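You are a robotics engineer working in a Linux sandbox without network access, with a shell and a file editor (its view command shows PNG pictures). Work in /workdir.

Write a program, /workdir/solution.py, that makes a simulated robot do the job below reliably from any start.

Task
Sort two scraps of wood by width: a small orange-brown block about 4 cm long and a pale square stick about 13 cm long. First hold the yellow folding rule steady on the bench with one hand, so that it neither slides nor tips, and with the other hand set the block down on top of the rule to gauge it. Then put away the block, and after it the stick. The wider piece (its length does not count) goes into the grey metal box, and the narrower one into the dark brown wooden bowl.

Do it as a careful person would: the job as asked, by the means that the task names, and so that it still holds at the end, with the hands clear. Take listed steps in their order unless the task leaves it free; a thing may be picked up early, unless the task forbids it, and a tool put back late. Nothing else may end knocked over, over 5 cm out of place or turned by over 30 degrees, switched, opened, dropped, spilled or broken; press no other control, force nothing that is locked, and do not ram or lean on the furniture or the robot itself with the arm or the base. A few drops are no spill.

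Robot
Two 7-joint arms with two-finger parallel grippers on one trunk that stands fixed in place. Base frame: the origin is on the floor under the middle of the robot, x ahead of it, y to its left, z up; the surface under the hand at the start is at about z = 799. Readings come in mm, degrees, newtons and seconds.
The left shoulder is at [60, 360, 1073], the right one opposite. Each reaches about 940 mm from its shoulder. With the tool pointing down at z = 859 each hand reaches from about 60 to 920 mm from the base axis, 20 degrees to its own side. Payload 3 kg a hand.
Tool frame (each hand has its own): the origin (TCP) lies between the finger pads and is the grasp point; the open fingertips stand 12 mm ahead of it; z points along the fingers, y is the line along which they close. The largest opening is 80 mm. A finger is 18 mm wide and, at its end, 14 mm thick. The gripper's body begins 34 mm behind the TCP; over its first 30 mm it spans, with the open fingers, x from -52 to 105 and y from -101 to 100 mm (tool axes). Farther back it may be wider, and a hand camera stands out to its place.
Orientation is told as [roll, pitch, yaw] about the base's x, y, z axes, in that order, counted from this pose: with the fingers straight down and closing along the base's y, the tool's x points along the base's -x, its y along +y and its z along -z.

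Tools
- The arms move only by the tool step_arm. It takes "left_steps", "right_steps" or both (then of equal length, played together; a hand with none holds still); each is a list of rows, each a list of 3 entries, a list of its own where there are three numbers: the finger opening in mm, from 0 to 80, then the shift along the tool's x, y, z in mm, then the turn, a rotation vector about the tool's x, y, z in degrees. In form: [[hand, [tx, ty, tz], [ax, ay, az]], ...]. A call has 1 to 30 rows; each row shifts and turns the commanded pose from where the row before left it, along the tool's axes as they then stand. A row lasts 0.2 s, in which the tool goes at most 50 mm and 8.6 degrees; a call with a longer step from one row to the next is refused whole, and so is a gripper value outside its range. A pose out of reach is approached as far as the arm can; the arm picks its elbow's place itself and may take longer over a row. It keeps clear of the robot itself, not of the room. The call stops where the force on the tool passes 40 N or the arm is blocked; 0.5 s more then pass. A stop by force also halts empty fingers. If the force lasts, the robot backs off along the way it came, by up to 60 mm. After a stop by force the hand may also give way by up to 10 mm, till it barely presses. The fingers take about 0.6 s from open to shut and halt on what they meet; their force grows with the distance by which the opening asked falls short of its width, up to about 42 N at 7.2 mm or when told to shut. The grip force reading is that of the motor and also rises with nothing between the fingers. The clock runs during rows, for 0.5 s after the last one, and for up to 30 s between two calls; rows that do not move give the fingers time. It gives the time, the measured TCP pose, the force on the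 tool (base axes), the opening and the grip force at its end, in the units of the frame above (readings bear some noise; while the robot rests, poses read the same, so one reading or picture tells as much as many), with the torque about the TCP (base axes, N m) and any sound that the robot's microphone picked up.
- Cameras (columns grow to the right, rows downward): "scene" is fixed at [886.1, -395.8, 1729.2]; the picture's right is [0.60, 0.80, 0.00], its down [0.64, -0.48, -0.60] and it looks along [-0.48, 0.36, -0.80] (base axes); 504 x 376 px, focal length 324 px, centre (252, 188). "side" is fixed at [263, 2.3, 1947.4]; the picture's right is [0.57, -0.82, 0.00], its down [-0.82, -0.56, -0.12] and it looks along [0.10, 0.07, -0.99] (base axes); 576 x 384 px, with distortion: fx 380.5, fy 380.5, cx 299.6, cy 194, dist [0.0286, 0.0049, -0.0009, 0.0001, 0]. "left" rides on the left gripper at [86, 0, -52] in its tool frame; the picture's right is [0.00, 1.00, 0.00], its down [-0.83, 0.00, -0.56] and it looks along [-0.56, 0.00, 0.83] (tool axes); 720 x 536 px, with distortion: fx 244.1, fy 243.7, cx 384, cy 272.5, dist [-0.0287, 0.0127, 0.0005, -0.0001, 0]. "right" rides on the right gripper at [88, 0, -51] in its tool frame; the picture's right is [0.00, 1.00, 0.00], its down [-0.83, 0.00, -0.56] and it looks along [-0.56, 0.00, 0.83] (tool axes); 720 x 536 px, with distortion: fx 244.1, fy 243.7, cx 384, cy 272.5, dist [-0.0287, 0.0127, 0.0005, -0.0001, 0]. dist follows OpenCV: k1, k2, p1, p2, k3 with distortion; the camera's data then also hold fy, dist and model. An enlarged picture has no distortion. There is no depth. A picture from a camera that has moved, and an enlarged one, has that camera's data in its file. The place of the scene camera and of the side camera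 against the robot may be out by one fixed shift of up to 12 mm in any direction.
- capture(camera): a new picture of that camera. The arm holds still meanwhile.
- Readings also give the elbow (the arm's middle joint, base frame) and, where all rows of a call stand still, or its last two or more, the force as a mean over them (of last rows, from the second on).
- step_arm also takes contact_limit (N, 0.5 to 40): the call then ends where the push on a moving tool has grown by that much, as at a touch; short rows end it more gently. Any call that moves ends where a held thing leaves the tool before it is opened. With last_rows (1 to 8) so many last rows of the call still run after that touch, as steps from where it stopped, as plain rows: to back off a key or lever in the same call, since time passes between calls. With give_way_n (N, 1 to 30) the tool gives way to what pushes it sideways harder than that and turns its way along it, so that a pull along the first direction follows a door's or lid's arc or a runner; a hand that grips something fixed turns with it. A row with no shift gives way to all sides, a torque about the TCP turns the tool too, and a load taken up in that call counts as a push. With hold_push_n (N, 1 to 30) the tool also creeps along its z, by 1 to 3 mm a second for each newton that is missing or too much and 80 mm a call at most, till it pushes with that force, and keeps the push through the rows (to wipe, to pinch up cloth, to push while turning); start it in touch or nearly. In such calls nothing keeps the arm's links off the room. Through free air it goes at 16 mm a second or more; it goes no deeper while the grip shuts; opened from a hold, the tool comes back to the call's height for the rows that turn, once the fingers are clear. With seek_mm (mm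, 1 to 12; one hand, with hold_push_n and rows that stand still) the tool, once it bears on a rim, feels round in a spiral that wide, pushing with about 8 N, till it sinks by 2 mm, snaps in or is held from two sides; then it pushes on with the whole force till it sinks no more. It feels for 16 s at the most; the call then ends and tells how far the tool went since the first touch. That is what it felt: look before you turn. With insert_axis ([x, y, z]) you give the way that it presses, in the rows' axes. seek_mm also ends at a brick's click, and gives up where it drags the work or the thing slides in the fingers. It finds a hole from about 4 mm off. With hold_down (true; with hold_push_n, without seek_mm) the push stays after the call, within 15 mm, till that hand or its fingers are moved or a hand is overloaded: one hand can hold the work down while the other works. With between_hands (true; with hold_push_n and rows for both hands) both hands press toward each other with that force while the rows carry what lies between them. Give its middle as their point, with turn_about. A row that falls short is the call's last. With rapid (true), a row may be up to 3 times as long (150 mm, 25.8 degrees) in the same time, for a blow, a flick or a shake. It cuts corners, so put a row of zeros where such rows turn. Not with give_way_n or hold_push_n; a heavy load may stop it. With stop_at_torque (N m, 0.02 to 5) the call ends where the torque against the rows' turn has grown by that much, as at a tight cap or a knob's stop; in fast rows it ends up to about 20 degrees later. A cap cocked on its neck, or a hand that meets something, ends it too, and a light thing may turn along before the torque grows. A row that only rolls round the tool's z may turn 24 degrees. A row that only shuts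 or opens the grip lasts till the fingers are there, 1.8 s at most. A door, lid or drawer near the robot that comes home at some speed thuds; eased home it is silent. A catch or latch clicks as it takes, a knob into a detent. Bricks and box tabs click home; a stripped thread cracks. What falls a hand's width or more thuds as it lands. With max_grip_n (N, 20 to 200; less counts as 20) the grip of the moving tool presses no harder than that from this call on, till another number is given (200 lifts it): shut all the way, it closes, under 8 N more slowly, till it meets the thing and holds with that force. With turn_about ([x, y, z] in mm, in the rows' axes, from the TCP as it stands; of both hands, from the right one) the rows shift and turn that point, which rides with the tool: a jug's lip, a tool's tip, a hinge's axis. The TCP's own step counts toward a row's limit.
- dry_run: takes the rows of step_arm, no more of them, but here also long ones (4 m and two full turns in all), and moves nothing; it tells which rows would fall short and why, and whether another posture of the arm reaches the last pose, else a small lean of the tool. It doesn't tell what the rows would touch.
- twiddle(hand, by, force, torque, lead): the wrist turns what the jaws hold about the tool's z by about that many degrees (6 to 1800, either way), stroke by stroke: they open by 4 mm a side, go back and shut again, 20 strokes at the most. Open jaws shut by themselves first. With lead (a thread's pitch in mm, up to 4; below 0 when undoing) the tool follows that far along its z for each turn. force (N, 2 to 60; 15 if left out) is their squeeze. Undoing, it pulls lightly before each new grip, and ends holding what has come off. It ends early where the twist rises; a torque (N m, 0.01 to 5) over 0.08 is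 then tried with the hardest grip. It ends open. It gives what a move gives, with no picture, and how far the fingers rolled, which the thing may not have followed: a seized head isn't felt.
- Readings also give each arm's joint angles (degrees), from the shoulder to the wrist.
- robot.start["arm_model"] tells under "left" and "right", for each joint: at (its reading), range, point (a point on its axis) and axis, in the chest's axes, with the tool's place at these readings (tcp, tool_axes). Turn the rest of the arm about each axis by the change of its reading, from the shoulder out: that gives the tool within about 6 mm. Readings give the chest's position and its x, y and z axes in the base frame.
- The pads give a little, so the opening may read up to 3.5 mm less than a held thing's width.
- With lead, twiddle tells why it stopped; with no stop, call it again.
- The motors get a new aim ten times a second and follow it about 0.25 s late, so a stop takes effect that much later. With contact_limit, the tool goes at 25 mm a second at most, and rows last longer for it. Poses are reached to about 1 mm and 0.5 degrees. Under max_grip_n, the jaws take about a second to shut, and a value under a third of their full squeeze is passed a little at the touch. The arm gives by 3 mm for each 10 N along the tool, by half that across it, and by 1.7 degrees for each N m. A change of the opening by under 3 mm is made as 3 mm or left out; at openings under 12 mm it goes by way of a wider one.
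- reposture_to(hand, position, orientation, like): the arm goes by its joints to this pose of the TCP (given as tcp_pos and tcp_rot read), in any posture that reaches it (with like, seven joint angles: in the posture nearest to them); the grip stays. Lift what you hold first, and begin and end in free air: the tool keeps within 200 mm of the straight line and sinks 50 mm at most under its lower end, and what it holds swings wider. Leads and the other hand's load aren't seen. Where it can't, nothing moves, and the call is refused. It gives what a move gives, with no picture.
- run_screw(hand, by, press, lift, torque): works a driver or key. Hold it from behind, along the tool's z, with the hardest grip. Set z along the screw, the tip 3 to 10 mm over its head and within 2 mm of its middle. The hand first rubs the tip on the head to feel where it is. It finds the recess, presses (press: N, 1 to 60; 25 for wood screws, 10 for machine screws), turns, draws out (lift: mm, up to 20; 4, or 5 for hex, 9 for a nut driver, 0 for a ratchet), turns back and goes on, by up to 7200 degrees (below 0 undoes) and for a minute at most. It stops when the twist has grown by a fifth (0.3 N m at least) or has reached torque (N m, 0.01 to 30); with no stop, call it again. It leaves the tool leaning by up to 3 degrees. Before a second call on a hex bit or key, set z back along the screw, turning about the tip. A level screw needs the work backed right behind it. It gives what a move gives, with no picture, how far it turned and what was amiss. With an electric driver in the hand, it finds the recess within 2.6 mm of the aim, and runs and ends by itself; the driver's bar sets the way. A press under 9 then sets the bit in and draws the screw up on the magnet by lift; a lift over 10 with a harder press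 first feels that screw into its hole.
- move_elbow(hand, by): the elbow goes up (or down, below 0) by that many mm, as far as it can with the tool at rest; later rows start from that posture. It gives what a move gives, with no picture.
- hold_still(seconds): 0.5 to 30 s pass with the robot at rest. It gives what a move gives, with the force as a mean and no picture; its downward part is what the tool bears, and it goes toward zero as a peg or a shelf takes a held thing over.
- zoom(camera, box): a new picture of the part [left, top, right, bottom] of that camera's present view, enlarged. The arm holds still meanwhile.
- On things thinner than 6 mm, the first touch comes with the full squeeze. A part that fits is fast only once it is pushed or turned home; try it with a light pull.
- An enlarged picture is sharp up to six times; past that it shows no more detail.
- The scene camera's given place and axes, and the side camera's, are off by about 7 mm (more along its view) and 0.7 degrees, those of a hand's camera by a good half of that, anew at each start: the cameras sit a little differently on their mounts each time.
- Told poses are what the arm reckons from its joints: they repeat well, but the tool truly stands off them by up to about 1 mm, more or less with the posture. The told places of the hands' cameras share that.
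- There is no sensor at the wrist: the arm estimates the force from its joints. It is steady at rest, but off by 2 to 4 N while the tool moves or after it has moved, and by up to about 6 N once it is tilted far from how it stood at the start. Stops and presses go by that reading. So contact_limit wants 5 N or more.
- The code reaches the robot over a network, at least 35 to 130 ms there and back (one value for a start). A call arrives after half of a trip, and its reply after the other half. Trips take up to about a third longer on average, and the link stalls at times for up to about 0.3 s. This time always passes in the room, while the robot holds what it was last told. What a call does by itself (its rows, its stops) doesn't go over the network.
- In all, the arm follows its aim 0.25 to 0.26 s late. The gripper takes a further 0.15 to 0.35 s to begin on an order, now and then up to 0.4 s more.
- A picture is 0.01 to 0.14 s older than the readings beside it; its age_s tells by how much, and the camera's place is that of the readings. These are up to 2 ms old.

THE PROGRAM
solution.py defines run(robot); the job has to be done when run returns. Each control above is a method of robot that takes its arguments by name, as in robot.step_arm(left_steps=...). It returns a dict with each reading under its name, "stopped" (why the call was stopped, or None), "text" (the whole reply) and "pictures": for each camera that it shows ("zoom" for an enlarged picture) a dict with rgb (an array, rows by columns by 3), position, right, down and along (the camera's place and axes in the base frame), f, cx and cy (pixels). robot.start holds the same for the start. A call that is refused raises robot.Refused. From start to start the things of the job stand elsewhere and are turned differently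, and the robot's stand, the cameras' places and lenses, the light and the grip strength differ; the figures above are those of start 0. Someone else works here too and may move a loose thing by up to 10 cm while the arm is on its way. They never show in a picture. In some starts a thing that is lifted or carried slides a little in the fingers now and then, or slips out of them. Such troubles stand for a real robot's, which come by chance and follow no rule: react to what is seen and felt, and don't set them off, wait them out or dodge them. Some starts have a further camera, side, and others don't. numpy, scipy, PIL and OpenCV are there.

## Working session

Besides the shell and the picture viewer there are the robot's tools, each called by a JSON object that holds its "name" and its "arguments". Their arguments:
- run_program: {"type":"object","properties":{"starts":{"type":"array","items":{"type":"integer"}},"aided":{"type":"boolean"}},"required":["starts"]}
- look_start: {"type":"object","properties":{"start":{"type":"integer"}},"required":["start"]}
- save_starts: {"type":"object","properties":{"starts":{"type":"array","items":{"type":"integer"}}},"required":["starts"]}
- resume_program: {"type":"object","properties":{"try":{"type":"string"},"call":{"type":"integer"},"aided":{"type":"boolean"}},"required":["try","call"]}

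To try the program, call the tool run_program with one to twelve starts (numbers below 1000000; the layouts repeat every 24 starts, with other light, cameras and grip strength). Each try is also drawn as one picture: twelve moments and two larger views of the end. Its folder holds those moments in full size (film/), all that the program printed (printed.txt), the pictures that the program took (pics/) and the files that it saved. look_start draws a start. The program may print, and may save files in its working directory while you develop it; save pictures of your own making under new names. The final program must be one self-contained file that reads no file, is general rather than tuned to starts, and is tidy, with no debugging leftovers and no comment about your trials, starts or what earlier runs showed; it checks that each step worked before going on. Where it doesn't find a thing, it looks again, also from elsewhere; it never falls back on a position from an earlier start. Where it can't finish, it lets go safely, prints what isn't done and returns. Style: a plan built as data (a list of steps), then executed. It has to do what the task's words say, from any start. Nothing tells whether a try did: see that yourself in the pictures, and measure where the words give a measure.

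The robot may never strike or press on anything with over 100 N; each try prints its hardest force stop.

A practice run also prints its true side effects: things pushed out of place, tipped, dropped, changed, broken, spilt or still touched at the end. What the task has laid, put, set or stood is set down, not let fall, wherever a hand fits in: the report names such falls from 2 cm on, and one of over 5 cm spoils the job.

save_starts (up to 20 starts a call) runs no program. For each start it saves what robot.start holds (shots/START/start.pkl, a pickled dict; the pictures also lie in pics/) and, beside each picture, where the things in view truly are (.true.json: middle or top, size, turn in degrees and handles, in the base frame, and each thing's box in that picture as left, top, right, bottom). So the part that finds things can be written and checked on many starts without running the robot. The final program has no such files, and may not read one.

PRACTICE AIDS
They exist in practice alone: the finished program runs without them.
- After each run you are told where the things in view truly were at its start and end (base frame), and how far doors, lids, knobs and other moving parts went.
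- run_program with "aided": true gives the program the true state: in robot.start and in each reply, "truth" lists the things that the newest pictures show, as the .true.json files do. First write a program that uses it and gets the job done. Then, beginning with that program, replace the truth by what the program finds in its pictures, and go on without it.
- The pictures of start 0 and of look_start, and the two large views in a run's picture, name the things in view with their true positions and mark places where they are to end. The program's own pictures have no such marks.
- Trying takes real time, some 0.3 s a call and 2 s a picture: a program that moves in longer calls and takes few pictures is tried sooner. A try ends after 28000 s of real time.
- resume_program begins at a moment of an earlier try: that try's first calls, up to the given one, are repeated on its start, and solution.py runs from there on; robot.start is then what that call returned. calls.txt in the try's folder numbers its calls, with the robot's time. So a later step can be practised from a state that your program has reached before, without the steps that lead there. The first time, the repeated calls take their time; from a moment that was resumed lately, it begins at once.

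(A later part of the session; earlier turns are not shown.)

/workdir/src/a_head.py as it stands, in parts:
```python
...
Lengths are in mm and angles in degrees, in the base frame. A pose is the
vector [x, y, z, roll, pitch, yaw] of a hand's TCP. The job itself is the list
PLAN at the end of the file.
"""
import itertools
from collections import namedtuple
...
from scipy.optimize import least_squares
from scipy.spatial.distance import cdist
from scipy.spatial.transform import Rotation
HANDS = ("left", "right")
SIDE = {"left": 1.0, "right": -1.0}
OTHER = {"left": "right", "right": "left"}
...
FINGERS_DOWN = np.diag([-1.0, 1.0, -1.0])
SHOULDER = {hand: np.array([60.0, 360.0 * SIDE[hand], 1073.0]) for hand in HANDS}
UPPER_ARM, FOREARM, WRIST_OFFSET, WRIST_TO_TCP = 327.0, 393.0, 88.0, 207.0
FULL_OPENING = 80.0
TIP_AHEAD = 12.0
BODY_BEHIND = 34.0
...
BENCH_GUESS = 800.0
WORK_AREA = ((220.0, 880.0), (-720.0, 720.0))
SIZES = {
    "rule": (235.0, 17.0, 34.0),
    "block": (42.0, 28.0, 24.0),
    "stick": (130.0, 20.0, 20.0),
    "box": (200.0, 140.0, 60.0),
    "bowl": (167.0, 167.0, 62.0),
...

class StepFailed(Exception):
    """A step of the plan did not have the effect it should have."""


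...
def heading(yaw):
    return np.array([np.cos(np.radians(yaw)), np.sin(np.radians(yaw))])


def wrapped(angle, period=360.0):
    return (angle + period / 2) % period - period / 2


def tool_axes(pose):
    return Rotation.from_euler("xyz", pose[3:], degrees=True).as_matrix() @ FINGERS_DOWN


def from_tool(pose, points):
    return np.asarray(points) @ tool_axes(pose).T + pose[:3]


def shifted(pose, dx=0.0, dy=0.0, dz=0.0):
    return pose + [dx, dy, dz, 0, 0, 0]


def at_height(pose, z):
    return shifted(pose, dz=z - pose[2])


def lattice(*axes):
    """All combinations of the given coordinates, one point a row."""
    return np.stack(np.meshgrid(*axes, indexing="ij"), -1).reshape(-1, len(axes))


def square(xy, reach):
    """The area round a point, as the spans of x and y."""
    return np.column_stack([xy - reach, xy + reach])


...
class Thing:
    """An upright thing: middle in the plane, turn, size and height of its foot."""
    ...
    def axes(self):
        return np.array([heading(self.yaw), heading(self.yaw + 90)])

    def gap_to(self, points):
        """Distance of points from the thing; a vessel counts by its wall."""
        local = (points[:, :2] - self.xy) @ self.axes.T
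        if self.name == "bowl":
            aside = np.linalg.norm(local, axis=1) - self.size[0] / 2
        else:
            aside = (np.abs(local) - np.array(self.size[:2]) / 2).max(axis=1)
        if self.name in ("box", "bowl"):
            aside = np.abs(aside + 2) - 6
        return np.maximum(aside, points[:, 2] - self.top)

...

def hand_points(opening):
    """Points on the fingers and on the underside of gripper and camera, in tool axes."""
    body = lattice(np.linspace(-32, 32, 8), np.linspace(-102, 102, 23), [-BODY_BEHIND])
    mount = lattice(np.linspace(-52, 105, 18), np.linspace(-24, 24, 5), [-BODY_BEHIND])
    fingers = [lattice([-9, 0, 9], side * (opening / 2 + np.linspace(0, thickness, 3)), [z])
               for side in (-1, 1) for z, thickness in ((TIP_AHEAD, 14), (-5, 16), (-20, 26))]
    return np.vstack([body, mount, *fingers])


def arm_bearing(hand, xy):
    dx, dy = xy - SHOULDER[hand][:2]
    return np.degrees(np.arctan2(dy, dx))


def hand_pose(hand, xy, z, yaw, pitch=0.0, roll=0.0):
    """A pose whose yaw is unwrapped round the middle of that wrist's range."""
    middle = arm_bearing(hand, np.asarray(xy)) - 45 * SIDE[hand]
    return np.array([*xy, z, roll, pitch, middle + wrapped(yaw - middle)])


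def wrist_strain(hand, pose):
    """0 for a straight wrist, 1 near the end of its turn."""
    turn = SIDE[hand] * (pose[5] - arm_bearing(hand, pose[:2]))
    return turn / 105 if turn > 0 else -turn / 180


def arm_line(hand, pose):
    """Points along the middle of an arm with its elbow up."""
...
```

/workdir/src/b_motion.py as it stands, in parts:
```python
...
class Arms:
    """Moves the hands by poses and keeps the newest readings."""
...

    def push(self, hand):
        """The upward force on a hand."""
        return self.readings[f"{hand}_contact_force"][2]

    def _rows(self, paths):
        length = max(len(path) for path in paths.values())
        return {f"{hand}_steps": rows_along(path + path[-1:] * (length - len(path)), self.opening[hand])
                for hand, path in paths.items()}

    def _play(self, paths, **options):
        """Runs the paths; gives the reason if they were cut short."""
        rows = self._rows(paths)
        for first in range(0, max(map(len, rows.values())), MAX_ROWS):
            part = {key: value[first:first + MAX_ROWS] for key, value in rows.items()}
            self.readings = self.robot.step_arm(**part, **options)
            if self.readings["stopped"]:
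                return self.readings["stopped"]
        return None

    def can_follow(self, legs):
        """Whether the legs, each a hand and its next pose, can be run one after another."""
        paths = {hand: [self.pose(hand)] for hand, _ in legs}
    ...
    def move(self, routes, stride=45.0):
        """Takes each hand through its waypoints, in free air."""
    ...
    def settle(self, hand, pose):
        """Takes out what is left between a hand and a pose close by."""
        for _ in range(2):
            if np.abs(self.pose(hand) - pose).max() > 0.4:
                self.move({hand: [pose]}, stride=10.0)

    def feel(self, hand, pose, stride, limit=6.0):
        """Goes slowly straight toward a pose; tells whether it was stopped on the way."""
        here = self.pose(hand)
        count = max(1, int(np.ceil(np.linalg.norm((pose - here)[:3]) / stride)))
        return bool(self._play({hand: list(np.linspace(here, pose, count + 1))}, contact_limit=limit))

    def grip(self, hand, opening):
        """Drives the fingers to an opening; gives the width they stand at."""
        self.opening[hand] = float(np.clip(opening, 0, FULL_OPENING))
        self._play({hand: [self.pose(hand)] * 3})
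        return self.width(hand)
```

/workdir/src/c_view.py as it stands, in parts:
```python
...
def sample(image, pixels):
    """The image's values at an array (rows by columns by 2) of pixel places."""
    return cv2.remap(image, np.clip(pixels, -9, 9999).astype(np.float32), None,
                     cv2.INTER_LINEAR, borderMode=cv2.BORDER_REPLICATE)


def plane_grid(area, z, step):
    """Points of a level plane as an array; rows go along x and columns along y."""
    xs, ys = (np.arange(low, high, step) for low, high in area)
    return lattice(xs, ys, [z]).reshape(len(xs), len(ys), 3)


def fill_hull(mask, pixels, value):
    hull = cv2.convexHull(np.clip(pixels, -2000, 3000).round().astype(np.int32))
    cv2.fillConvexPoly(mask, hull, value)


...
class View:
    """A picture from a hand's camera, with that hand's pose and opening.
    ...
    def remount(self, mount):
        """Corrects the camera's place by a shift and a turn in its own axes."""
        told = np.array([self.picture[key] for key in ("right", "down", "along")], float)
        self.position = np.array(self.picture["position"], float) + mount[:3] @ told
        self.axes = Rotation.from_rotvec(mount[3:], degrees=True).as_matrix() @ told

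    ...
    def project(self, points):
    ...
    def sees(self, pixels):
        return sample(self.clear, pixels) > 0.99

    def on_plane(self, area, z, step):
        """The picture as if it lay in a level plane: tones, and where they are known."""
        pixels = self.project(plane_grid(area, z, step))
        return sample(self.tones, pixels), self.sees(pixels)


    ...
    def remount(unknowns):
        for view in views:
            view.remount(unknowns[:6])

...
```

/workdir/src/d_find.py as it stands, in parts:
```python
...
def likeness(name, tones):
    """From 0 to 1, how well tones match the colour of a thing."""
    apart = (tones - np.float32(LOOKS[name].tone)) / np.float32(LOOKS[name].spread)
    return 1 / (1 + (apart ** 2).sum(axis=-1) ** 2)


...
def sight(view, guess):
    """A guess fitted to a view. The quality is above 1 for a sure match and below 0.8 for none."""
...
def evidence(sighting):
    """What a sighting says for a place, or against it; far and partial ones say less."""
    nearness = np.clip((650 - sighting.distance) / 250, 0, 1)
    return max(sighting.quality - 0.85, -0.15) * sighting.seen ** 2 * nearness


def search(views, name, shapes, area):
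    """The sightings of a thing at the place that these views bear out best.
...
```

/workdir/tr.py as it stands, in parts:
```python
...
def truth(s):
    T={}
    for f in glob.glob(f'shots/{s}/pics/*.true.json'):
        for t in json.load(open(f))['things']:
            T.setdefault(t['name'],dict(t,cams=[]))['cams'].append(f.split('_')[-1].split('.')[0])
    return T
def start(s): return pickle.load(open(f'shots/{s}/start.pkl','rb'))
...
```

View /workdir/v/m.png

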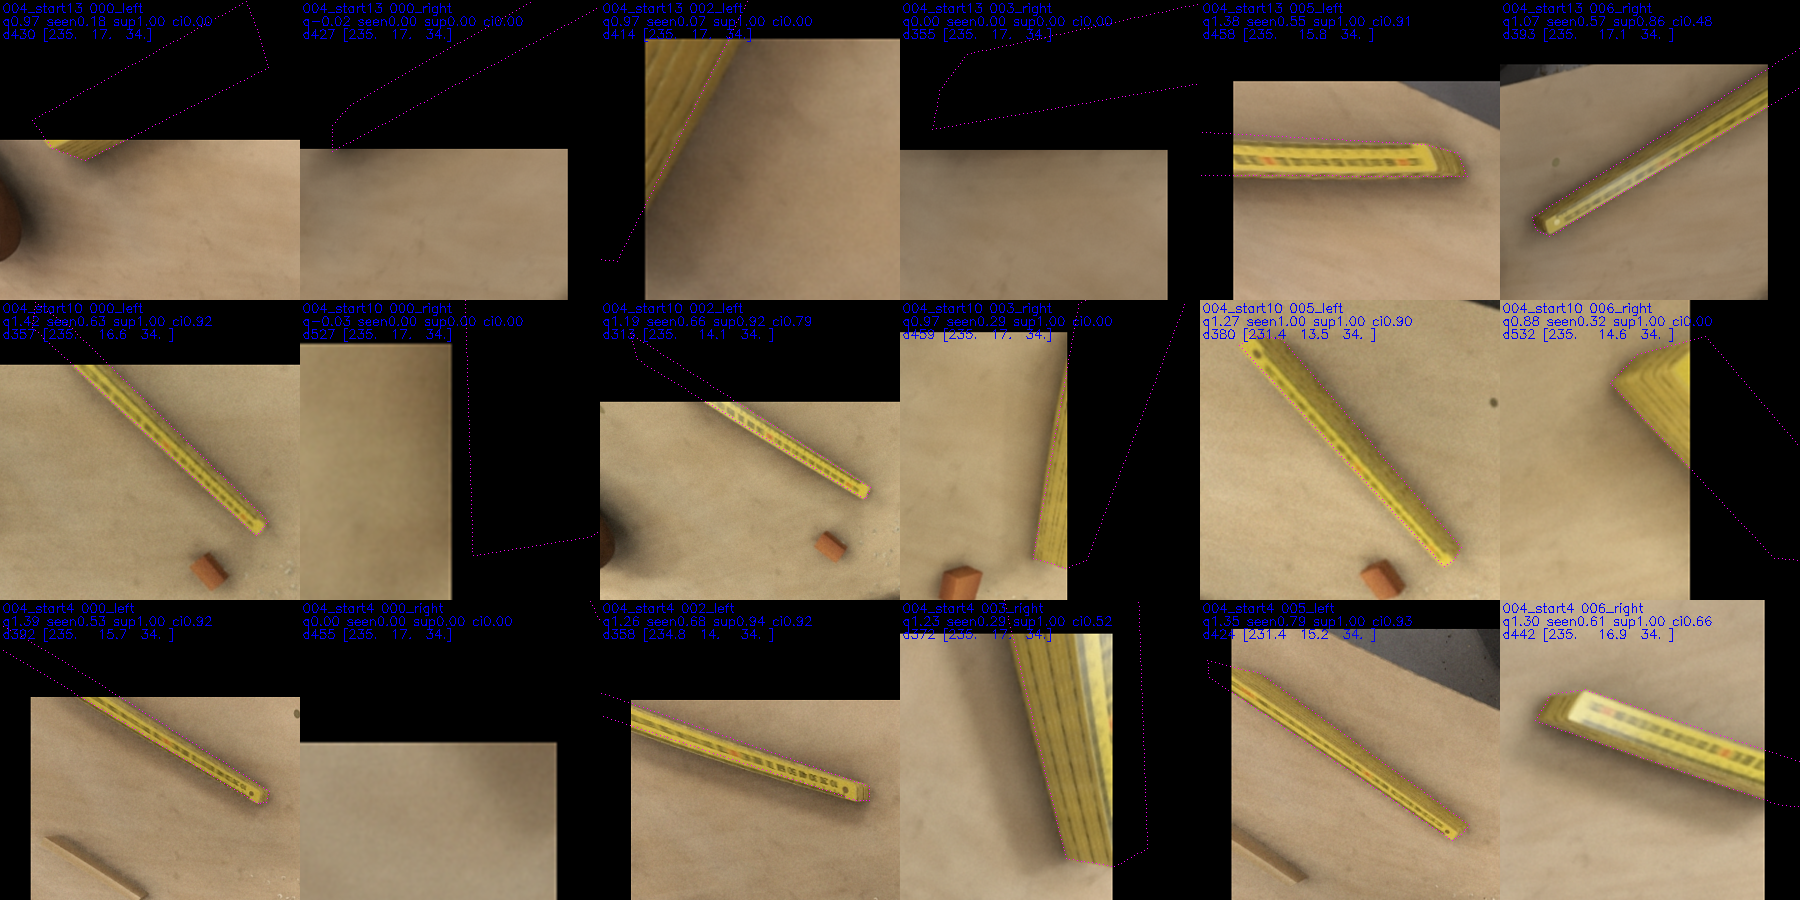

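```bash
cd /workdir && cat > src/e_eyes.py <<'E'
class Eyes:
    """Takes pictures and keeps track of where the things are."""

    def __init__(self, robot, arms):
        self.robot, self.arms = robot, arms
        self.bench = BENCH_GUESS
        self.mounts = {hand: np.zeros(6) for hand in HANDS}
        self.views = {hand: [] for hand in HANDS}
        self.things = {}
        self.widths = {}

    def look(self, hand):
        picture = self.robot.capture(camera=hand)["pictures"][hand]
        earlier, pose, load = self.views[hand], self.arms.pose(hand), self.arms.loads[hand]
        view = View(picture, pose, self.arms.width(hand), earlier[0].bench_tone if earlier else None)
        view.remount(self.mounts[hand])
        if load:
            fill_hull(view.clear, view.project(from_tool(pose, load.corners(margin=3.0))), 0)
        earlier.append(view)
        return view

    def calibrate(self):
        """Fits both cameras and the bench to the views so far; tells whether they agree."""
        heights, counts = [], []
        for hand in HANDS:
            self.mounts[hand], height, count = calibrate(self.views[hand])
            heights.append(height)
            counts.append(count + 1)
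        self.bench = np.average(heights, weights=np.minimum(counts, 200))
        return min(counts) > 40 and np.ptp(heights) < 4

    def shapes(self, name):
        """The ways a thing may lie: the block on any of its faces, the others on their foot."""
        length, width, height = SIZES[name]
        if name != "block":
            return [(SIZES[name], self.bench)]
        return [(size, self.bench) for size in (SIZES[name], (length, height, width), (width, height, length))]

    def find(self, name, views, area):
        """Searches an area for a thing; tells whether it is there."""
        sightings = search(views, name, self.shapes(name), area)
        if sightings:
            self.things[name] = max(sightings, key=lambda s: evidence(s) / s.distance).thing
            self.widths.setdefault(name, np.median([sighting.width for sighting in sightings]))
        return bool(sightings)

    def confirm(self, name, view, within=10.0):
        """Tells whether a view shows a thing where it is thought to be, and refines that place."""
        thing = self.things[name]
        sighting = sight(view, thing)
        there = sighting.seen > 0.45 and sighting.quality > 0.75 and distance(sighting.thing.xy, thing.xy) < within
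        if there:
            self.things[name] = sighting.thing
        return there

    def follow(self, name, view):
        """Tells whether a view shows a thing at its last place or within a shove of it."""
        thing = self.things[name]
        stayed = sight(view, thing)
        moved = search([view], name, self.shapes(name), square(thing.xy, SHOVE + 30))
        if moved and evidence(moved[0]) > evidence(stayed) + 0.06:
            self.things[name] = moved[0].thing
            return True
        return evidence(stayed) > 0.04 and self.confirm(name, view)

    def review(self, view, name):
        """Follows a thing and its neighbours in a view; tells whether the thing was seen."""
        carried = [load.name for load in self.arms.loads.values() if load]
        for other in list(self.things.values()):
            if other.name not in (name, *carried) and other.covers(self.things[name].xy, 2 * SHOVE):
                self.follow(other.name, view)
        return self.follow(name, view)

    def lies_in(self, piece, vessel, view):
        """Whether a view shows enough of a piece's colour within the rim of a vessel."""
        vessel, step = self.things[vessel], 2.0
        area = square(vessel.xy, vessel.size[0])
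        tones, seen = view.on_plane(area, vessel.top, step)
        within = seen & vessel.covers(plane_grid(area, 0, step)[..., :2], -9.0)
        return (likeness(piece, tones[within]) > 0.5).sum() * step ** 2 > 0.15 * np.prod(SIZES[piece][:2])

    def clutter(self, xy):
        """Points round xy, apart from the known things, through which no view sees the bench."""
        points = plane_grid(square(xy, 150.0), 0, 5.0).reshape(-1, 3)
        for thing in self.things.values():
            points = points[~thing.covers(points[:, :2], 12.0)]
        layers = []
        for height in range(12, 80, 6):
            points = np.column_stack([points[:, :2], np.full(len(points), self.bench + height)])
            for view in itertools.chain(*self.views.values()):
                points = points[~view.shows_bench(points)] if len(points) else points
            layers.append(points)
        return np.vstack(layers)


E
cat > src/f_job.py <<'E'
# --------------------------------------------------------------------------
# Choosing poses
# --------------------------------------------------------------------------

Grasp = namedtuple("Grasp", "cost pose across")
Stance = namedtuple("Stance", "cost hold place")


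def lookout(hand, spot, bench):
    x, y, height, yaw = spot
    return hand_pose(hand, (x, SIDE[hand] * y), bench + height, SIDE[hand] * yaw)


def carrying_pose(hand, load, xy, foot, yaw):
    """The pose that has the middle of a load over xy and its foot at that height."""
    pose = hand_pose(hand, xy, foot + load.below, yaw)
    return shifted(pose, *(xy - from_tool(pose, load.middle)[:2]))


class Room:
    """What stands round a thing, for judging how well a hand fits in there."""

    def __init__(self, eyes, name, blocked, carried=None):
        self.bench, self.blocked = eyes.bench, blocked
        self.others = [thing for thing in eyes.things.values() if thing.name not in (name, carried)]
        self.clutter = KDTree(eyes.clutter(eyes.things[name].xy))

    def cost(self, hand, pose, opening):
        strain = wrist_strain(hand, pose)
        if strain > 1:
            return np.inf
        points = from_tool(pose, hand_points(opening))
        gap = min(points[:, 2].min() - self.bench + 4, *(thing.gap_to(points).min() for thing in self.others))
        crowded = np.isfinite(self.clutter.query(points, distance_upper_bound=6.0)[0]).sum()
        tried = sum(np.exp(-(((pose - other) / [25, 25, 4, 7, 7, 45]) ** 2).sum()) for other in self.blocked)
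        return 4 * max(0, 8 - gap) + 20 * max(0, 3 - gap) + 2 * np.sqrt(crowded) + 40 * tried + 6 * strain ** 2


def grasps(hand, piece, room, deepest, yaw_now):
    """Ways to take a piece from above, the best first."""
    length, width, height = piece.size
    deepest = min(deepest, height - 5)
    found = []
    for turn, slide, depth, roll in itertools.product(
            (0, 90, 180, 270), (0, -8, 8, -16, 16, -30, 30), np.linspace(deepest, 9, 4), (0, -7, 7, -14, 14)):
        across, along = (length, width) if turn % 180 else (width, length)
        if across + 2 * FINGER_ROOM < FULL_OPENING and abs(slide) < along / 4:
            yaw = piece.yaw + turn
            pose = hand_pose(hand, piece.xy + slide * heading(yaw), piece.top - depth + TIP_AHEAD, yaw, roll=roll)
            cost = room.cost(hand, pose, across + 2 * FINGER_ROOM) + 0.02 * abs(pose[5] - yaw_now)
            cost += 40 * abs(slide) / along + 1.5 * (deepest - depth) + 2 * abs(roll) + 0.3 * (across - width)
            found.append(Grasp(cost, pose, across))
    return sorted((grasp for grasp in found if grasp.cost < WORST_COST), key=lambda grasp: grasp.cost)


def stances(holder, rule, load, room, yaw_now):
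    """Pairs of poses, one holding an end of the rule and one with the load on its other end, the best first."""
    placer, opening = OTHER[holder], rule.size[1] + 2 * FINGER_ROOM
    found = []
    for yaw in (rule.yaw, rule.yaw + 180):
        holds, places = [], []
        for flip, lean, depth, inset in itertools.product((0, 180), (0, 15, 30), (22, 14), (22, 45)):
            xy = rule.xy + (rule.size[0] / 2 - inset) * heading(yaw)
            pose = hand_pose(holder, xy, rule.top - depth + TIP_AHEAD, yaw + flip, -lean if flip else lean)
            cost = room.cost(holder, pose, opening) + 0.02 * abs(pose[5] - yaw_now)
            holds.append((cost + 0.15 * lean + 0.5 * (22 - depth), pose))
        for turn, inset in itertools.product((0, 90, 180, 270), (38, 60)):
            xy = rule.xy - (rule.size[0] / 2 - inset) * heading(yaw)
            pose = carrying_pose(placer, load, xy, rule.top, yaw + turn)
            places.append((room.cost(placer, pose, load.size[1] + 2 * FINGER_ROOM) + (5 if turn % 180 else 0), pose))
        for (hold_cost, hold), (place_cost, place) in itertools.product(holds, places):
            arm_gap = cdist(arm_line(holder, hold), arm_line(placer, place)).min()
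            hand_gap = cdist(*(from_tool(pose, hand_points(opening))[:, :2] for pose in (hold, place))).min()
            cost = hold_cost + place_cost + 0.3 * max(0, 200 - arm_gap) + 0.3 * max(0, 60 - hand_gap)
            if hand_gap > 15 and cost < WORST_COST:
                found.append(Stance(cost, hold, place))
    return sorted(found, key=lambda stance: stance.cost)


# --------------------------------------------------------------------------
# The steps of the job
# --------------------------------------------------------------------------

class Job:
    """The actions that a plan is made of. Each checks its effect and raises StepFailed without it."""

    def __init__(self, robot):
        self.arms = Arms(robot)
        self.eyes = Eyes(robot, self.arms)
        self.things = self.eyes.things
        self.blocked = []
        self.stance = None

    def route(self, hand, start, goal):
        """Up, across above everything on the bench, and down."""
        load = self.arms.loads[hand]
        level = max(self.eyes.bench + (CARRY_HEIGHT + load.below if load else TRAVEL_HEIGHT), min(start[2], goal[2]))
        if distance(start[:2], goal[:2]) < 15 and np.abs(start - goal)[3:].max() < 16:
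            return [goal]
        return [at_height(start, max(level, start[2])), at_height(goal, max(level, goal[2])), goal]

    def legs(self, hand, *goals):
        starts = [self.arms.pose(hand), *goals]
        return [(hand, pose) for start, goal in zip(starts, goals) for pose in self.route(hand, start, goal)]

    def travel(self, hand, goal):
        self.arms.move({hand: self.route(hand, self.arms.pose(hand), goal)})

    def park(self, hand):
        self.travel(hand, lookout(hand, LOOKOUTS[0][-1], self.eyes.bench))
        if not self.arms.loads[hand]:
            self.arms.grip(hand, FULL_OPENING)

    def survey(self):
        """Looks over the bench until the cameras are calibrated and every thing is found."""
        views = []
        for spots in LOOKOUTS:
            for spot in spots:
                self.arms.move({hand: [lookout(hand, spot, self.eyes.bench)] for hand in HANDS})
                views += [self.eyes.look(hand) for hand in HANDS]
            missing = [] if self.eyes.calibrate() else ["bench top"]
            missing += [name for name in SIZES if not self.eyes.find(name, views, WORK_AREA)]
            if not missing:
                return
        raise StepFailed(f"could not make out the {' or the '.join(missing)}")

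    def locate(self, hand, name):
        """Looks for a thing from above its last place, then from round that place."""
        last, views = self.things[name].xy, []
        for offset in ((0, 0), (-90, 90), (-90, -90), (80, 130), (80, -130)):
            xy = np.clip(last + offset, *OVERVIEW_LIMITS)
            pose = hand_pose(hand, xy, self.eyes.bench + OVERVIEW_HEIGHT, arm_bearing(hand, xy))
            if self.arms.can_follow(self.legs(hand, pose)):
                self.travel(hand, pose)
                views.append(self.eyes.look(hand))
                if self.eyes.review(views[-1], name) or self.eyes.find(name, views, WORK_AREA):
                    return
        raise StepFailed(f"could not find the {name}")

    def close_in(self, hand, name, aim):
        """Goes to the pose that aim gives, until a look at the thing from there bears it out."""
        pose = aim()
        for _ in range(5):
            self.travel(hand, pose)
            if not self.eyes.review(self.eyes.look(hand), name):
                self.locate(hand, name)
            pose = aim()
            if len(self.route(hand, self.arms.pose(hand), pose)) == 1:
                self.arms.settle(hand, pose)
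                return pose
        raise StepFailed(f"the {name} does not stay in one place")

    def take_hold(self, hand, name, pose, across):
        """Lowers the open fingers round a thing, looking once more on the way, and shuts them."""
        arms, thing = self.arms, self.things[name]
        arms.grip(hand, across + 2 * FINGER_ROOM)
        above = at_height(pose, thing.top + TIP_AHEAD + 12)
        if not arms.feel(hand, above, stride=5.0, limit=8.0):
            if not self.eyes.confirm(name, self.eyes.look(hand), within=5.0):
                raise StepFailed(f"the {name} is no longer under the hand")
            pose = shifted(pose, *(self.things[name].xy - thing.xy))
            arms.settle(hand, at_height(pose, above[2]))
            arms.feel(hand, pose, stride=3.0)
        if arms.pose(hand)[2] - TIP_AHEAD > thing.top - 7:
            self.blocked.append(pose)
            raise StepFailed(f"something is in the hand's way to the {name}")
        if abs(arms.grip(hand, 0) - across) > 5:
            arms.grip(hand, across + 2 * FINGER_ROOM)
            raise StepFailed(f"the fingers missed the {name}")

    def pick_up(self, hand, name, deepest):
        arms = self.arms
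        if arms.loads[hand]:
            return

        def aim():
            nonlocal grasp
            room = Room(self.eyes, name, self.blocked)
            for grasp in grasps(hand, self.things[name], room, deepest, arms.pose(hand)[5])[:40]:
                hover = shifted(grasp.pose, dz=HOVER)
                if arms.can_follow(self.legs(hand, hover, grasp.pose)):
                    return hover
            raise StepFailed(f"the {hand} hand cannot get at the {name}")

        grasp = None
        if distance(arms.pose(hand)[:2], self.things[name].xy) > 15:
            self.locate(hand, name)
        self.close_in(hand, name, aim)
        self.take_hold(hand, name, grasp.pose, grasp.across)
        arms.loads[hand] = Load.of(self.things[name], arms.pose(hand))
        arms.move({hand: [shifted(grasp.pose, dz=20)]}, stride=10.0)
        arms.check_load(hand)

    def hold_rule(self, holder):
        """Grips one end of the rule and presses it to the bench, leaving the other end for the other hand."""
        arms, placer = self.arms, OTHER[holder]

        def aim():
            load = arms.loads[placer]
            room = Room(self.eyes, "rule", self.blocked, load.name)
            for self.stance in stances(holder, self.things["rule"], load, room, arms.pose(holder)[5])[:60]:
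                _, hold, place = self.stance
                away = (place - hold)[:2] / distance(place[:2], hold[:2])
                wait = shifted(place, *(50 * away + [0, 90 * SIDE[placer]]), CARRY_HEIGHT - SIZES["rule"][2])
                hover = shifted(hold, dz=HOVER)
                legs = self.legs(placer, wait) + self.legs(holder, hover, hold)
                legs += [(placer, pose) for pose in self.route(placer, wait, shifted(place, *(-10 * away)))]
                if arms.can_follow(legs):
                    if np.abs(arms.pose(placer) - wait).max() > 30:
                        self.travel(placer, wait)
                    return hover
            raise StepFailed("there is no room for both hands at the rule")

        self.close_in(holder, "rule", aim)
        self.take_hold(holder, "rule", self.stance.hold, SIZES["rule"][1])
        arms.hold_down(holder, HOLDING_PUSH)
        self.check_rule_held(holder)

    def check_rule_held(self, holder):
        if abs(self.arms.width(holder) - SIZES["rule"][1]) > 5 or distance(self.arms.pose(holder)[:2], self.stance.hold[:2]) > 10:
            raise StepFailed("the rule is not held")

    def set_on_rule(self, hand, name):
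        """Sets the piece down on the held rule, lets go, and sees that it rests there."""
        arms, load, place = self.arms, self.arms.loads[hand], self.stance.place
        self.travel(hand, shifted(place, dz=22))
        self.eyes.confirm("rule", self.eyes.look(hand), within=6.0)
        rule = self.things["rule"]
        spot = rule.xy + rule.axes[0] * (rule.axes[0] @ (from_tool(place, load.middle)[:2] - rule.xy))
        place = carrying_pose(hand, load, spot, rule.top, place[5])
        arms.settle(hand, shifted(place, dz=22))
        if not arms.lower(hand, place, early=4.0, late=7.0) or arms.pose(hand)[2] > place[2] + 18:
            raise StepFailed(f"the {name} did not come to rest on the rule")
        self.check_rule_held(OTHER[hand])
        self.let_go(hand)
        arms.rest(1.5)
        self.things[name] = replace(self.things[name], foot=rule.top)
        if not self.eyes.confirm(name, self.eyes.look(hand), within=6.0):
            raise StepFailed(f"the {name} did not stay on the rule")
        self.check_rule_held(OTHER[hand])

    def let_go(self, hand):
        """Opens the fingers a little and draws the hand straight up."""
        arms, load = self.arms, self.arms.loads[hand]
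        if load:
            self.things[load.name] = load.placed(arms.pose(hand))
        arms.loads[hand] = None
        if arms.opening[hand] == 0:
            arms.grip(hand, arms.width(hand) + 2 * FINGER_ROOM)
        pose = arms.pose(hand)
        arms.move({hand: [at_height(pose, max(pose[2], self.eyes.bench + CLEAR_HEIGHT))]}, stride=25.0)

    def withdraw(self, hand):
        self.let_go(hand)
        self.park(hand)

    def put_in(self, hand, name, vessel):
        """Sets the piece down in the middle of a vessel and sees that it lies there."""
        arms, load = self.arms, self.arms.loads[hand]

        def aim():
            goal, yaw_now = self.things[vessel], arms.pose(hand)[5]
            yaws = goal.yaw + np.arange(0, 360, 15 if vessel == "bowl" else 90)
            poses = [carrying_pose(hand, load, goal.xy, self.eyes.bench + CARRY_HEIGHT, yaw) for yaw in yaws]
            for pose in sorted(poses, key=lambda pose: wrist_strain(hand, pose) ** 2 + abs(pose[5] - yaw_now) / 300):
                if arms.can_follow(self.legs(hand, pose, shifted(pose, dz=-CARRY_HEIGHT))):
                    return pose
            raise StepFailed(f"the {hand} hand cannot get at the {vessel}")

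        hover = self.close_in(hand, vessel, aim)
        rest = at_height(hover, self.eyes.bench + rest_height(name, vessel) + load.below)
        on_rim = self.things[vessel].top - BODY_BEHIND
        rest[2] = max(rest[2], on_rim)
        if not arms.lower(hand, rest, early=8.0, late=rest[2] - on_rim + 5) or arms.pose(hand)[2] > rest[2] + 20:
            raise StepFailed(f"the {name} did not come to rest in the {vessel}")
        self.let_go(hand)
        if not self.eyes.lies_in(name, vessel, self.eyes.look(hand)):
            raise StepFailed(f"the {name} is not in the {vessel}")

    def recover(self):
        """Brings both hands clear after a setback; a piece that is still held stays in its hand."""
        arms = self.arms
        arms.rest(1.0)
        for hand in HANDS:
            if not arms.has_load(hand):
                self.let_go(hand)
        for hand in sorted(HANDS, key=arms.has_load):
            self.park(hand)

    def give_up(self):
        """Sets what is held back where it was taken from and brings the hands clear."""
        for hand in HANDS:
            with contextlib.suppress(StepFailed):
                if self.arms.has_load(hand):
                    origin = self.arms.loads[hand].origin
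                    self.travel(hand, shifted(origin, dz=HOVER))
                    self.arms.lower(hand, origin, early=10.0, late=45.0)
                self.withdraw(hand)


# --------------------------------------------------------------------------
# The plan
# --------------------------------------------------------------------------

# After a setback the plan is taken up again so many steps back.
Step = namedtuple("Step", "aim action arguments back", defaults=((), 0))

OPENING = [Step("find the rule, the two pieces, the box and the bowl", Job.survey)]


def sorting_plan(things, widths):
    """The steps of the job for the things as they were found."""
    narrower, wider = sorted(("block", "stick"), key=widths.get)
    vessel = {wider: "box", narrower: "bowl"}
    hand = {piece: min(HANDS, key=lambda hand: max(distance(things[name].xy, SHOULDER[hand][:2])
                                                   for name in (piece, vessel[piece])))
            for piece in vessel}
    placer, holder, carrier = hand["block"], OTHER[hand["block"]], hand["stick"]
    return [
        Step("pick up the block", Job.pick_up, (placer, "block", FIRM_DEPTH)),
        Step("hold the rule steady", Job.hold_rule, (holder,), back=1),
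        Step("set the block down on the rule", Job.set_on_rule, (placer, "block"), back=2),
        Step("take the block up again", Job.pick_up, (placer, "block", DEPTH_FOR[vessel["block"]])),
        Step("let go of the rule", Job.withdraw, (holder,), back=1),
        Step(f"put the block into the {vessel['block']}", Job.put_in, (placer, "block", vessel["block"]), back=2),
        Step("bring that hand clear", Job.park, (placer,)),
        Step("pick up the stick", Job.pick_up, (carrier, "stick", DEPTH_FOR[vessel["stick"]])),
        Step(f"put the stick into the {vessel['stick']}", Job.put_in, (carrier, "stick", vessel["stick"]), back=1),
        Step("bring the hands clear", Job.park, (carrier,)),
    ]


def execute(plan, job):
    """Works through a plan; gives the steps that are left undone."""
    position = setbacks = 0
    while position < len(plan):
        step = plan[position]
        try:
            step.action(job, *step.arguments)
            position += 1
        except StepFailed as trouble:
            print(f"Could not {step.aim}: {trouble}.")
            position -= step.back
            setbacks += 1
            with contextlib.suppress(StepFailed):
                job.recover()
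            if setbacks > MAX_SETBACKS:
                break
    return plan[position:]


def run(robot):
    job = Job(robot)
    if execute(OPENING, job):
        undone = ["gauge the block on the rule", "put the block away", "put the stick away"]
    else:
        undone = [step.aim for step in execute(sorting_plan(job.things, job.eyes.widths), job)]
    if undone:
        job.give_up()
        print(f"Not done: {'; '.join(undone)}.")
    else:
        print("Done: the block was gauged on the rule and both pieces are put away.")
E
python - <<'E'
p='/workdir/src/a_head.py'; s=open(p).read()
s=s.replace("import itertools","import contextlib\nimport itertools").replace("from scipy.spatial.distance","from scipy.spatial import KDTree\nfrom scipy.spatial.distance")
s=s.replace('''The job itself is the list
PLAN at the end of the file.''','''The job itself is the list
of steps that sorting_plan builds, near the end of the file.''')
s=s.replace('''

class StepFailed''','''SHOVE = 100.0

# Rounds of poses from which the bench is looked over: x, y to the hand's own side,
# height over the bench and yaw to that side. Each round ends where the hands wait.
LOOKOUTS = (
    ((600, 210, 250, -15), (410, 200, 290, -15), (420, 430, 290, 20)),
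    ((640, 370, 200, 10), (500, 190, 210, -35), (350, 310, 230, 0), (420, 430, 290, 20)),
)
OVERVIEW_LIMITS = ((330.0, -650.0), (720.0, 650.0))

# Heights over the bench: of the foot of a carried piece, and of an empty hand that
# travels, has let go, or looks for a thing. HOVER is counted from a grasp.
CARRY_HEIGHT, TRAVEL_HEIGHT, CLEAR_HEIGHT, OVERVIEW_HEIGHT = 80.0, 100.0, 125.0, 210.0
HOVER = 70.0

# How far down a piece the fingertips reach; the box's rim stops the gripper's body,
# so a piece has to stand well out of the fingers to reach its floor.
FIRM_DEPTH = 19.0
DEPTH_FOR = {"box": 13.0, "bowl": FIRM_DEPTH}
FINGER_ROOM = 8.0
HOLDING_PUSH = 6.0
WORST_COST = 250.0
MAX_SETBACKS = 8


class StepFailed''')
s=s.replace('''def wrapped(''','''def distance(a, b):
    return np.linalg.norm(a - b)


def wrapped(''')
a=s.index('    def gap_to'); b=s.index('def hand_points')
s=s[:a]+'''    def _beyond(self, xy):
        local = (xy - self.xy) @ self.axes.T
        if self.name == "bowl":
            return np.linalg.norm(local, axis=-1) - self.size[0] / 2
        return (np.abs(local) - np.array(self.size[:2]) / 2).max(axis=-1)

    def covers(self, xy, margin=0.0):
        return self._beyond(xy) < margin

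    def gap_to(self, points):
        """Distance of points from the thing; a vessel counts by its wall."""
        aside = self._beyond(points[:, :2])
        if self.name in ("box", "bowl"):
            aside = np.abs(aside + 2) - 6
        return np.maximum(aside, points[:, 2] - self.top)


@dataclass(frozen=True)
class Load:
    """A piece in a hand: its middle and size in tool axes, and the pose at which it was taken."""
    name: str
    middle: np.ndarray
    size: np.ndarray
    origin: np.ndarray

    @classmethod
    def of(cls, piece, pose):
        middle = ([*piece.xy, (piece.foot + piece.top) / 2] - pose[:3]) @ tool_axes(pose)
        lengthwise = abs(wrapped(piece.yaw - pose[5], 180)) < 45
        return cls(piece.name, middle * [1, 0, 1], np.take(piece.size, [0, 1, 2] if lengthwise else [1, 0, 2]), pose)

    @property
    def below(self):
        return self.middle[2] + self.size[2] / 2

    def corners(self, margin):
        return self.middle + lattice([-1, 1], [-1, 1], [-1, 1]) * (self.size / 2 + margin)

    def placed(self, pose):
        """The piece as it stands when the hand opens at a pose."""
        x, y, height = self.size
        return Thing(self.name, from_tool(pose, self.middle)[:2], pose[5] + 90 * (y > x),
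                     (max(x, y), min(x, y), height), pose[2] - self.below)


def rest_height(piece, vessel):
    """How high over the bench a piece lies in the middle of a vessel; a long one bridges the bowl."""
    span, _, depth = SIZES[vessel]
    return 4.0 + (vessel == "bowl") * depth * (SIZES[piece][0] / span) ** 3


'''+s[b:]
open(p,'w').write(s)

p='/workdir/src/b_motion.py'; s=open(p).read()
s=s.replace('''for hand in HANDS}

    def pose''','''for hand in HANDS}
        self.loads = {hand: None for hand in HANDS}

    def pose''')
a=s.index('    def push('); b=s.index('    def _rows')
s=s[:a]+'''    def has_load(self, hand):
        return self.loads[hand] is not None and abs(self.width(hand) - self.loads[hand].size[1]) < 7

    def check_load(self, hand):
        if self.loads[hand] and not self.has_load(hand):
            raise StepFailed(f"the {self.loads[hand].name} slipped out of the fingers")

'''+s[b:]
s=s.replace('''            self.readings = self.robot.step_arm(**part, **options)
''','''            try:
                self.readings = self.robot.step_arm(**part, **options)
            except self.robot.Refused as refusal:
                raise StepFailed(f"a move was refused: {refusal}") from refusal
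            for hand in HANDS:
                self.check_load(hand)
''')
s=s.replace('''    def grip(self''','''    def lower(self, hand, pose, early, late):
        """Lowers a load until it bears on something, most gently from so far above a pose to so far below.

        Tells whether it does bear.
        """
        touched = (self.feel(hand, shifted(pose, dz=early), stride=4.0)
                   or self.feel(hand, shifted(pose, dz=-late), stride=0.8, limit=5.0))
        self.rest(0.5)
        self.check_load(hand)
        return touched

    def hold_down(self, hand, push):
        """Presses along the fingers, and keeps on until that hand is moved."""
        self._play({hand: [self.pose(hand)] * 6}, hold_push_n=push, hold_down=True)

    def rest(self, seconds):
        self.readings = self.robot.hold_still(seconds=seconds)

    def grip(self''')
open(p,'w').write(s)
p='/workdir/src/c_view.py'; s=open(p).read()
s=s.replace('''    def on_plane(''','''    def shows_bench(self, points):
        """For each point, whether the bare bench is seen through it."""
        pixels = self.project(points)[None]
        return (self.sees(pixels) & (np.abs(sample(self.tones, pixels)) < [0.7, 0.07, 0.09]).all(axis=2))[0]

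    def on_plane(''')
open(p,'w').write(s)
p='/workdir/src/f_job.py'; s=open(p).read()
s=s.replace("        arms.check_load(hand)\n","")
open(p,'w').write(s)
E
cat > src/z_dev.py <<'E'


# ---- development harness ----
import pickle as _pickle, traceback as _tb, time as _time
_run = run
_LOG = []
def print(*a):
    _LOG.append(f"[{_SPY.n} t={_SPY.state['clock']}] " + " ".join(map(str, a)))
_NAMES = {"folding rule": "rule", "wood offcut": "block", "ash pen blank": "stick", "offcut tray": "box", "walnut bowl": "bowl"}
class _Spy:
    def __init__(self, robot):
        global _SPY
        _SPY = self
        self._r = robot; self.start = robot.start; self.Refused = robot.Refused
        self.n = 0; self.log = []; self.state = {k: v for k, v in robot.start.items() if k.startswith(("left_", "right_", "clock"))}
        self.truth = {}; self._note(robot.start, "start", {})
    def _note(self, r, name, kw):
        self.state.update({k: v for k, v in r.items() if k.startswith(("left_", "right_", "clock"))})
        for t in r.get("truth") or []:
            if "centre" not in t: continue
            n = _NAMES.get(t["name"], t["name"]); old = self.truth.get(n)
            if old and np.linalg.norm(np.subtract(old["centre"], t["centre"])) > 1.8:
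                d = {h: np.linalg.norm(np.subtract(self.state[h + "_tcp_pos"], t["centre"])) for h in HANDS}
                if n not in ("block", "stick") or min(d.values()) > 38:
                    print(f"   MOVED {n} {old['centre']} {old.get('yaw')} -> {t['centre']} {t.get('yaw')} tilt {t.get('tilt')}", self.state["left_tcp_pos"], self.state["right_tcp_pos"])
            self.truth[n] = t
        if r.get("stopped"): print("   stop", r["stopped"].replace("the force on the tool changed by as much as was asked; the commanded pose now lies on the row's line, as far along as the tool got", "touch"))
        for line in r["text"].split("\n"):
            if name != "start" and not line.startswith(("left_", "right_", "clock", "chest", "taken", "every row")) and "joints allow" not in line and "of its own" not in line and line != r.get("stopped"):
                print("   text", line[:230])
        self.log.append(dict(n=self.n, call=name, kw={k: v for k, v in kw.items() if "steps" not in k}, state=dict(self.state), truth=dict(self.truth), stopped=r.get("stopped")))
    def __getattr__(self, name):
        def call(**kw):
            self.n += 1
            r = getattr(self._r, name)(**kw)
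            self._note(r, name, kw)
            return {k: v for k, v in r.items() if k != "truth"}
        return call
def _err(t):
    T = _SPY.truth.get(t.name)
    if not T: return f"{t.xy.round(1)} yaw {t.yaw:.1f}"
    return f"err {(t.axes @ (t.xy - T['centre'][:2])).round(1)} yaw {0 if t.name == 'bowl' else wrapped(t.yaw - T['yaw'], 180):.1f} top {t.top - T['foot_top_z'][1]:.1f}"
def _wrap(owner, name, note):
    f = getattr(owner, name) if owner else globals()[name]
    def g(*a, **k):
        r = f(*a, **k)
        note(r, *a, **k)
        return r
    setattr(owner, name, g) if owner else globals().__setitem__(name, g)
def _seen(tag):
    def note(r, eyes, name, view, *a, **k):
        s = sight(view[-1] if isinstance(view, list) else view, eyes.things[name]) if name in eyes.things else None
        print(f"  {tag} {name} {r}", s and f"{_err(eyes.things[name])} q {s.quality:.2f} seen {s.seen:.2f}")
    return note
for _n in ("find", "confirm", "follow"): _wrap(Eyes, _n, _seen(_n))
_wrap(None, "search", lambda r, views, name, *a: len(views) > 1 and print(f"  search {name} n {len(r)} ev {sum(map(evidence, r)):.2f}"))
_wrap(None, "calibrate", lambda r, *a: print("  cal", r[0].round(1), round(r[1], 1), r[2], _SPY.truth.get("rule", {}).get("foot_top_z")))
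_wrap(None, "grasps", lambda r, *a: print("  grasps", len(r), r and (round(float(r[0].cost), 1), r[0].pose.round(1).tolist(), round(float(a[1].top + 12 - r[0].pose[2]), 1))))
_wrap(None, "stances", lambda r, *a: print("  stances", len(r), r and (round(float(r[0].cost), 1), r[0].hold.round().tolist(), r[0].place.round().tolist())))
_wrap(Arms, "lower", lambda r, arms, hand, pose, **k: print("  lower", r, (arms.pose(hand) - pose).round(1)))
_wrap(Arms, "hold_down", lambda r, arms, hand, *a: print("  hold_down", arms.pose(hand).round(1), arms.readings[hand + "_contact_force"], _SPY.truth.get("rule", {}).get("centre")))
_wrap(Job, "take_hold", lambda r, job, hand, name, pose, *a: print("  took", name, (job.arms.pose(hand) - pose).round(1), job.arms.width(hand)))
for _n in ("survey", "pick_up", "hold_rule", "set_on_rule", "put_in", "recover", "give_up"):
    _wrap(Job, _n, lambda r, job, *a, _n=_n: print("OK", _n, *a, {k: (t["centre"], t["yaw"], t["tilt"]) for k, t in _SPY.truth.items() if k in a or (k == "rule" and "rule" in _n)}))
def run(robot):
    spy = _Spy(robot); _LOG.clear(); t0 = _time.process_time()
    try:
        _run(spy)
    except Exception:
        print("CRASH", _tb.format_exc())
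    finally:
        print("cpu", round(_time.process_time() - t0))
        _pickle.dump(spy.log, open("log.pkl", "wb"))
        open("dev.txt", "w").write("\n".join(_LOG) + "\n")
E
cat > mk.sh <<'E'
#!/bin/sh
cd /workdir/src
cat a_head.py b_motion.py c_view.py d_find.py e_eyes.py f_job.py $1 > ../solution.py
E
chmod +x mk.sh; ./mk.sh z_dev.py; python -c "import solution"; python -m pyflakes solution.py 2>&1 | head; wc -l solution.py
```

```text
python3.13: No module named pyflakes
1288 solution.py
```

{"name": "run_program", "arguments": {"starts": [15], "aided": true}}

```text
start 15: the program ran to its end; ended at 201 s after 130 calls; force stops 0; side effects: none; picture: runs/005_start15/film.png
truly, at the start (base frame, mm): folding rule middle [493.0, -6.0, 812.0], turned 150.0 degrees; wood offcut middle [677.0, 88.0, 807.0], turned 164.0 degrees; offcut tray middle [449.0, 227.0, 825.0], turned 75.0 degrees; ash pen blank middle [631.0, -395.0, 805.0], turned 84.0 degrees; walnut bowl middle [492.0, -445.0, 826.0], turned 0.0 degrees; skew scraper middle [738.0, 326.0, 813.0], turned 93.0 degrees; tailstock lock lever middle [952.0, 47.0, 1025.0], turned to -0.0 degrees (shut 0.0, open 80.0); dovetail scraper middle [806.0, 292.0, 813.0], turned 96.0 degrees; meter power button middle [747.0, -332.0, 818.0], slid to -0.0 (shut 0.0, open 2.0); banjo lock lever middle [867.0, 509.0, 934.0], turned to -0.0 degrees (shut 0.0, open 70.0); moisture meter middle [788.0, -328.0, 806.0], turned 5.0 degrees; pencil middle [854.0, 65.0, 799.0], turned 91.0 degrees; tailstock middle [1050.0, 73.0, 1050.0], slid to 0.0 (shut 0.0, open 380.0); tool rest lock handle middle [942.0, 526.0, 1057.0], turned to -0.0 degrees (shut 0.0, open 50.0)
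truly, at the end (base frame, mm): folding rule middle [493.0, -5.0, 812.0], turned 150.0 degrees; wood offcut middle [449.0, 227.0, 811.0], turned 166.0 degrees; offcut tray middle [449.0, 227.0, 825.0], turned 75.0 degrees; ash pen blank middle [515.0, -402.0, 837.0], turned 46.0 degrees; walnut bowl middle [515.0, -402.0, 826.0], turned -1.0 degrees; paint brush middle [668.0, -595.0, 802.0], turned -83.0 degrees; meter power button middle [747.0, -332.0, 818.0], slid to -0.0 (shut 0.0, open 2.0); skew scraper middle [738.0, 326.0, 813.0], turned 93.0 degrees
truly, parts that move: tailstock lock lever turns from 0 (shut) to 80 (open) degrees: -0 at the start, -0 to -0 on the way, -0 at the end; meter power button slides from 0 (shut) to 2 (open) mm: -0 at the start, -0 to -0 on the way, -0 at the end; banjo lock lever turns from 0 (shut) to 70 (open) degrees: -0 at the start, -0 to -0 on the way, -0 at the end; tailstock slides from 0 (shut) to 380 (open) mm: 0 at the start, 0 to 0 on the way, 0 at the end; tool rest lock handle turns from 0 (shut) to 50 (open) degrees: -0 at the start, -0 to -0 on the way, -0 at the end
```

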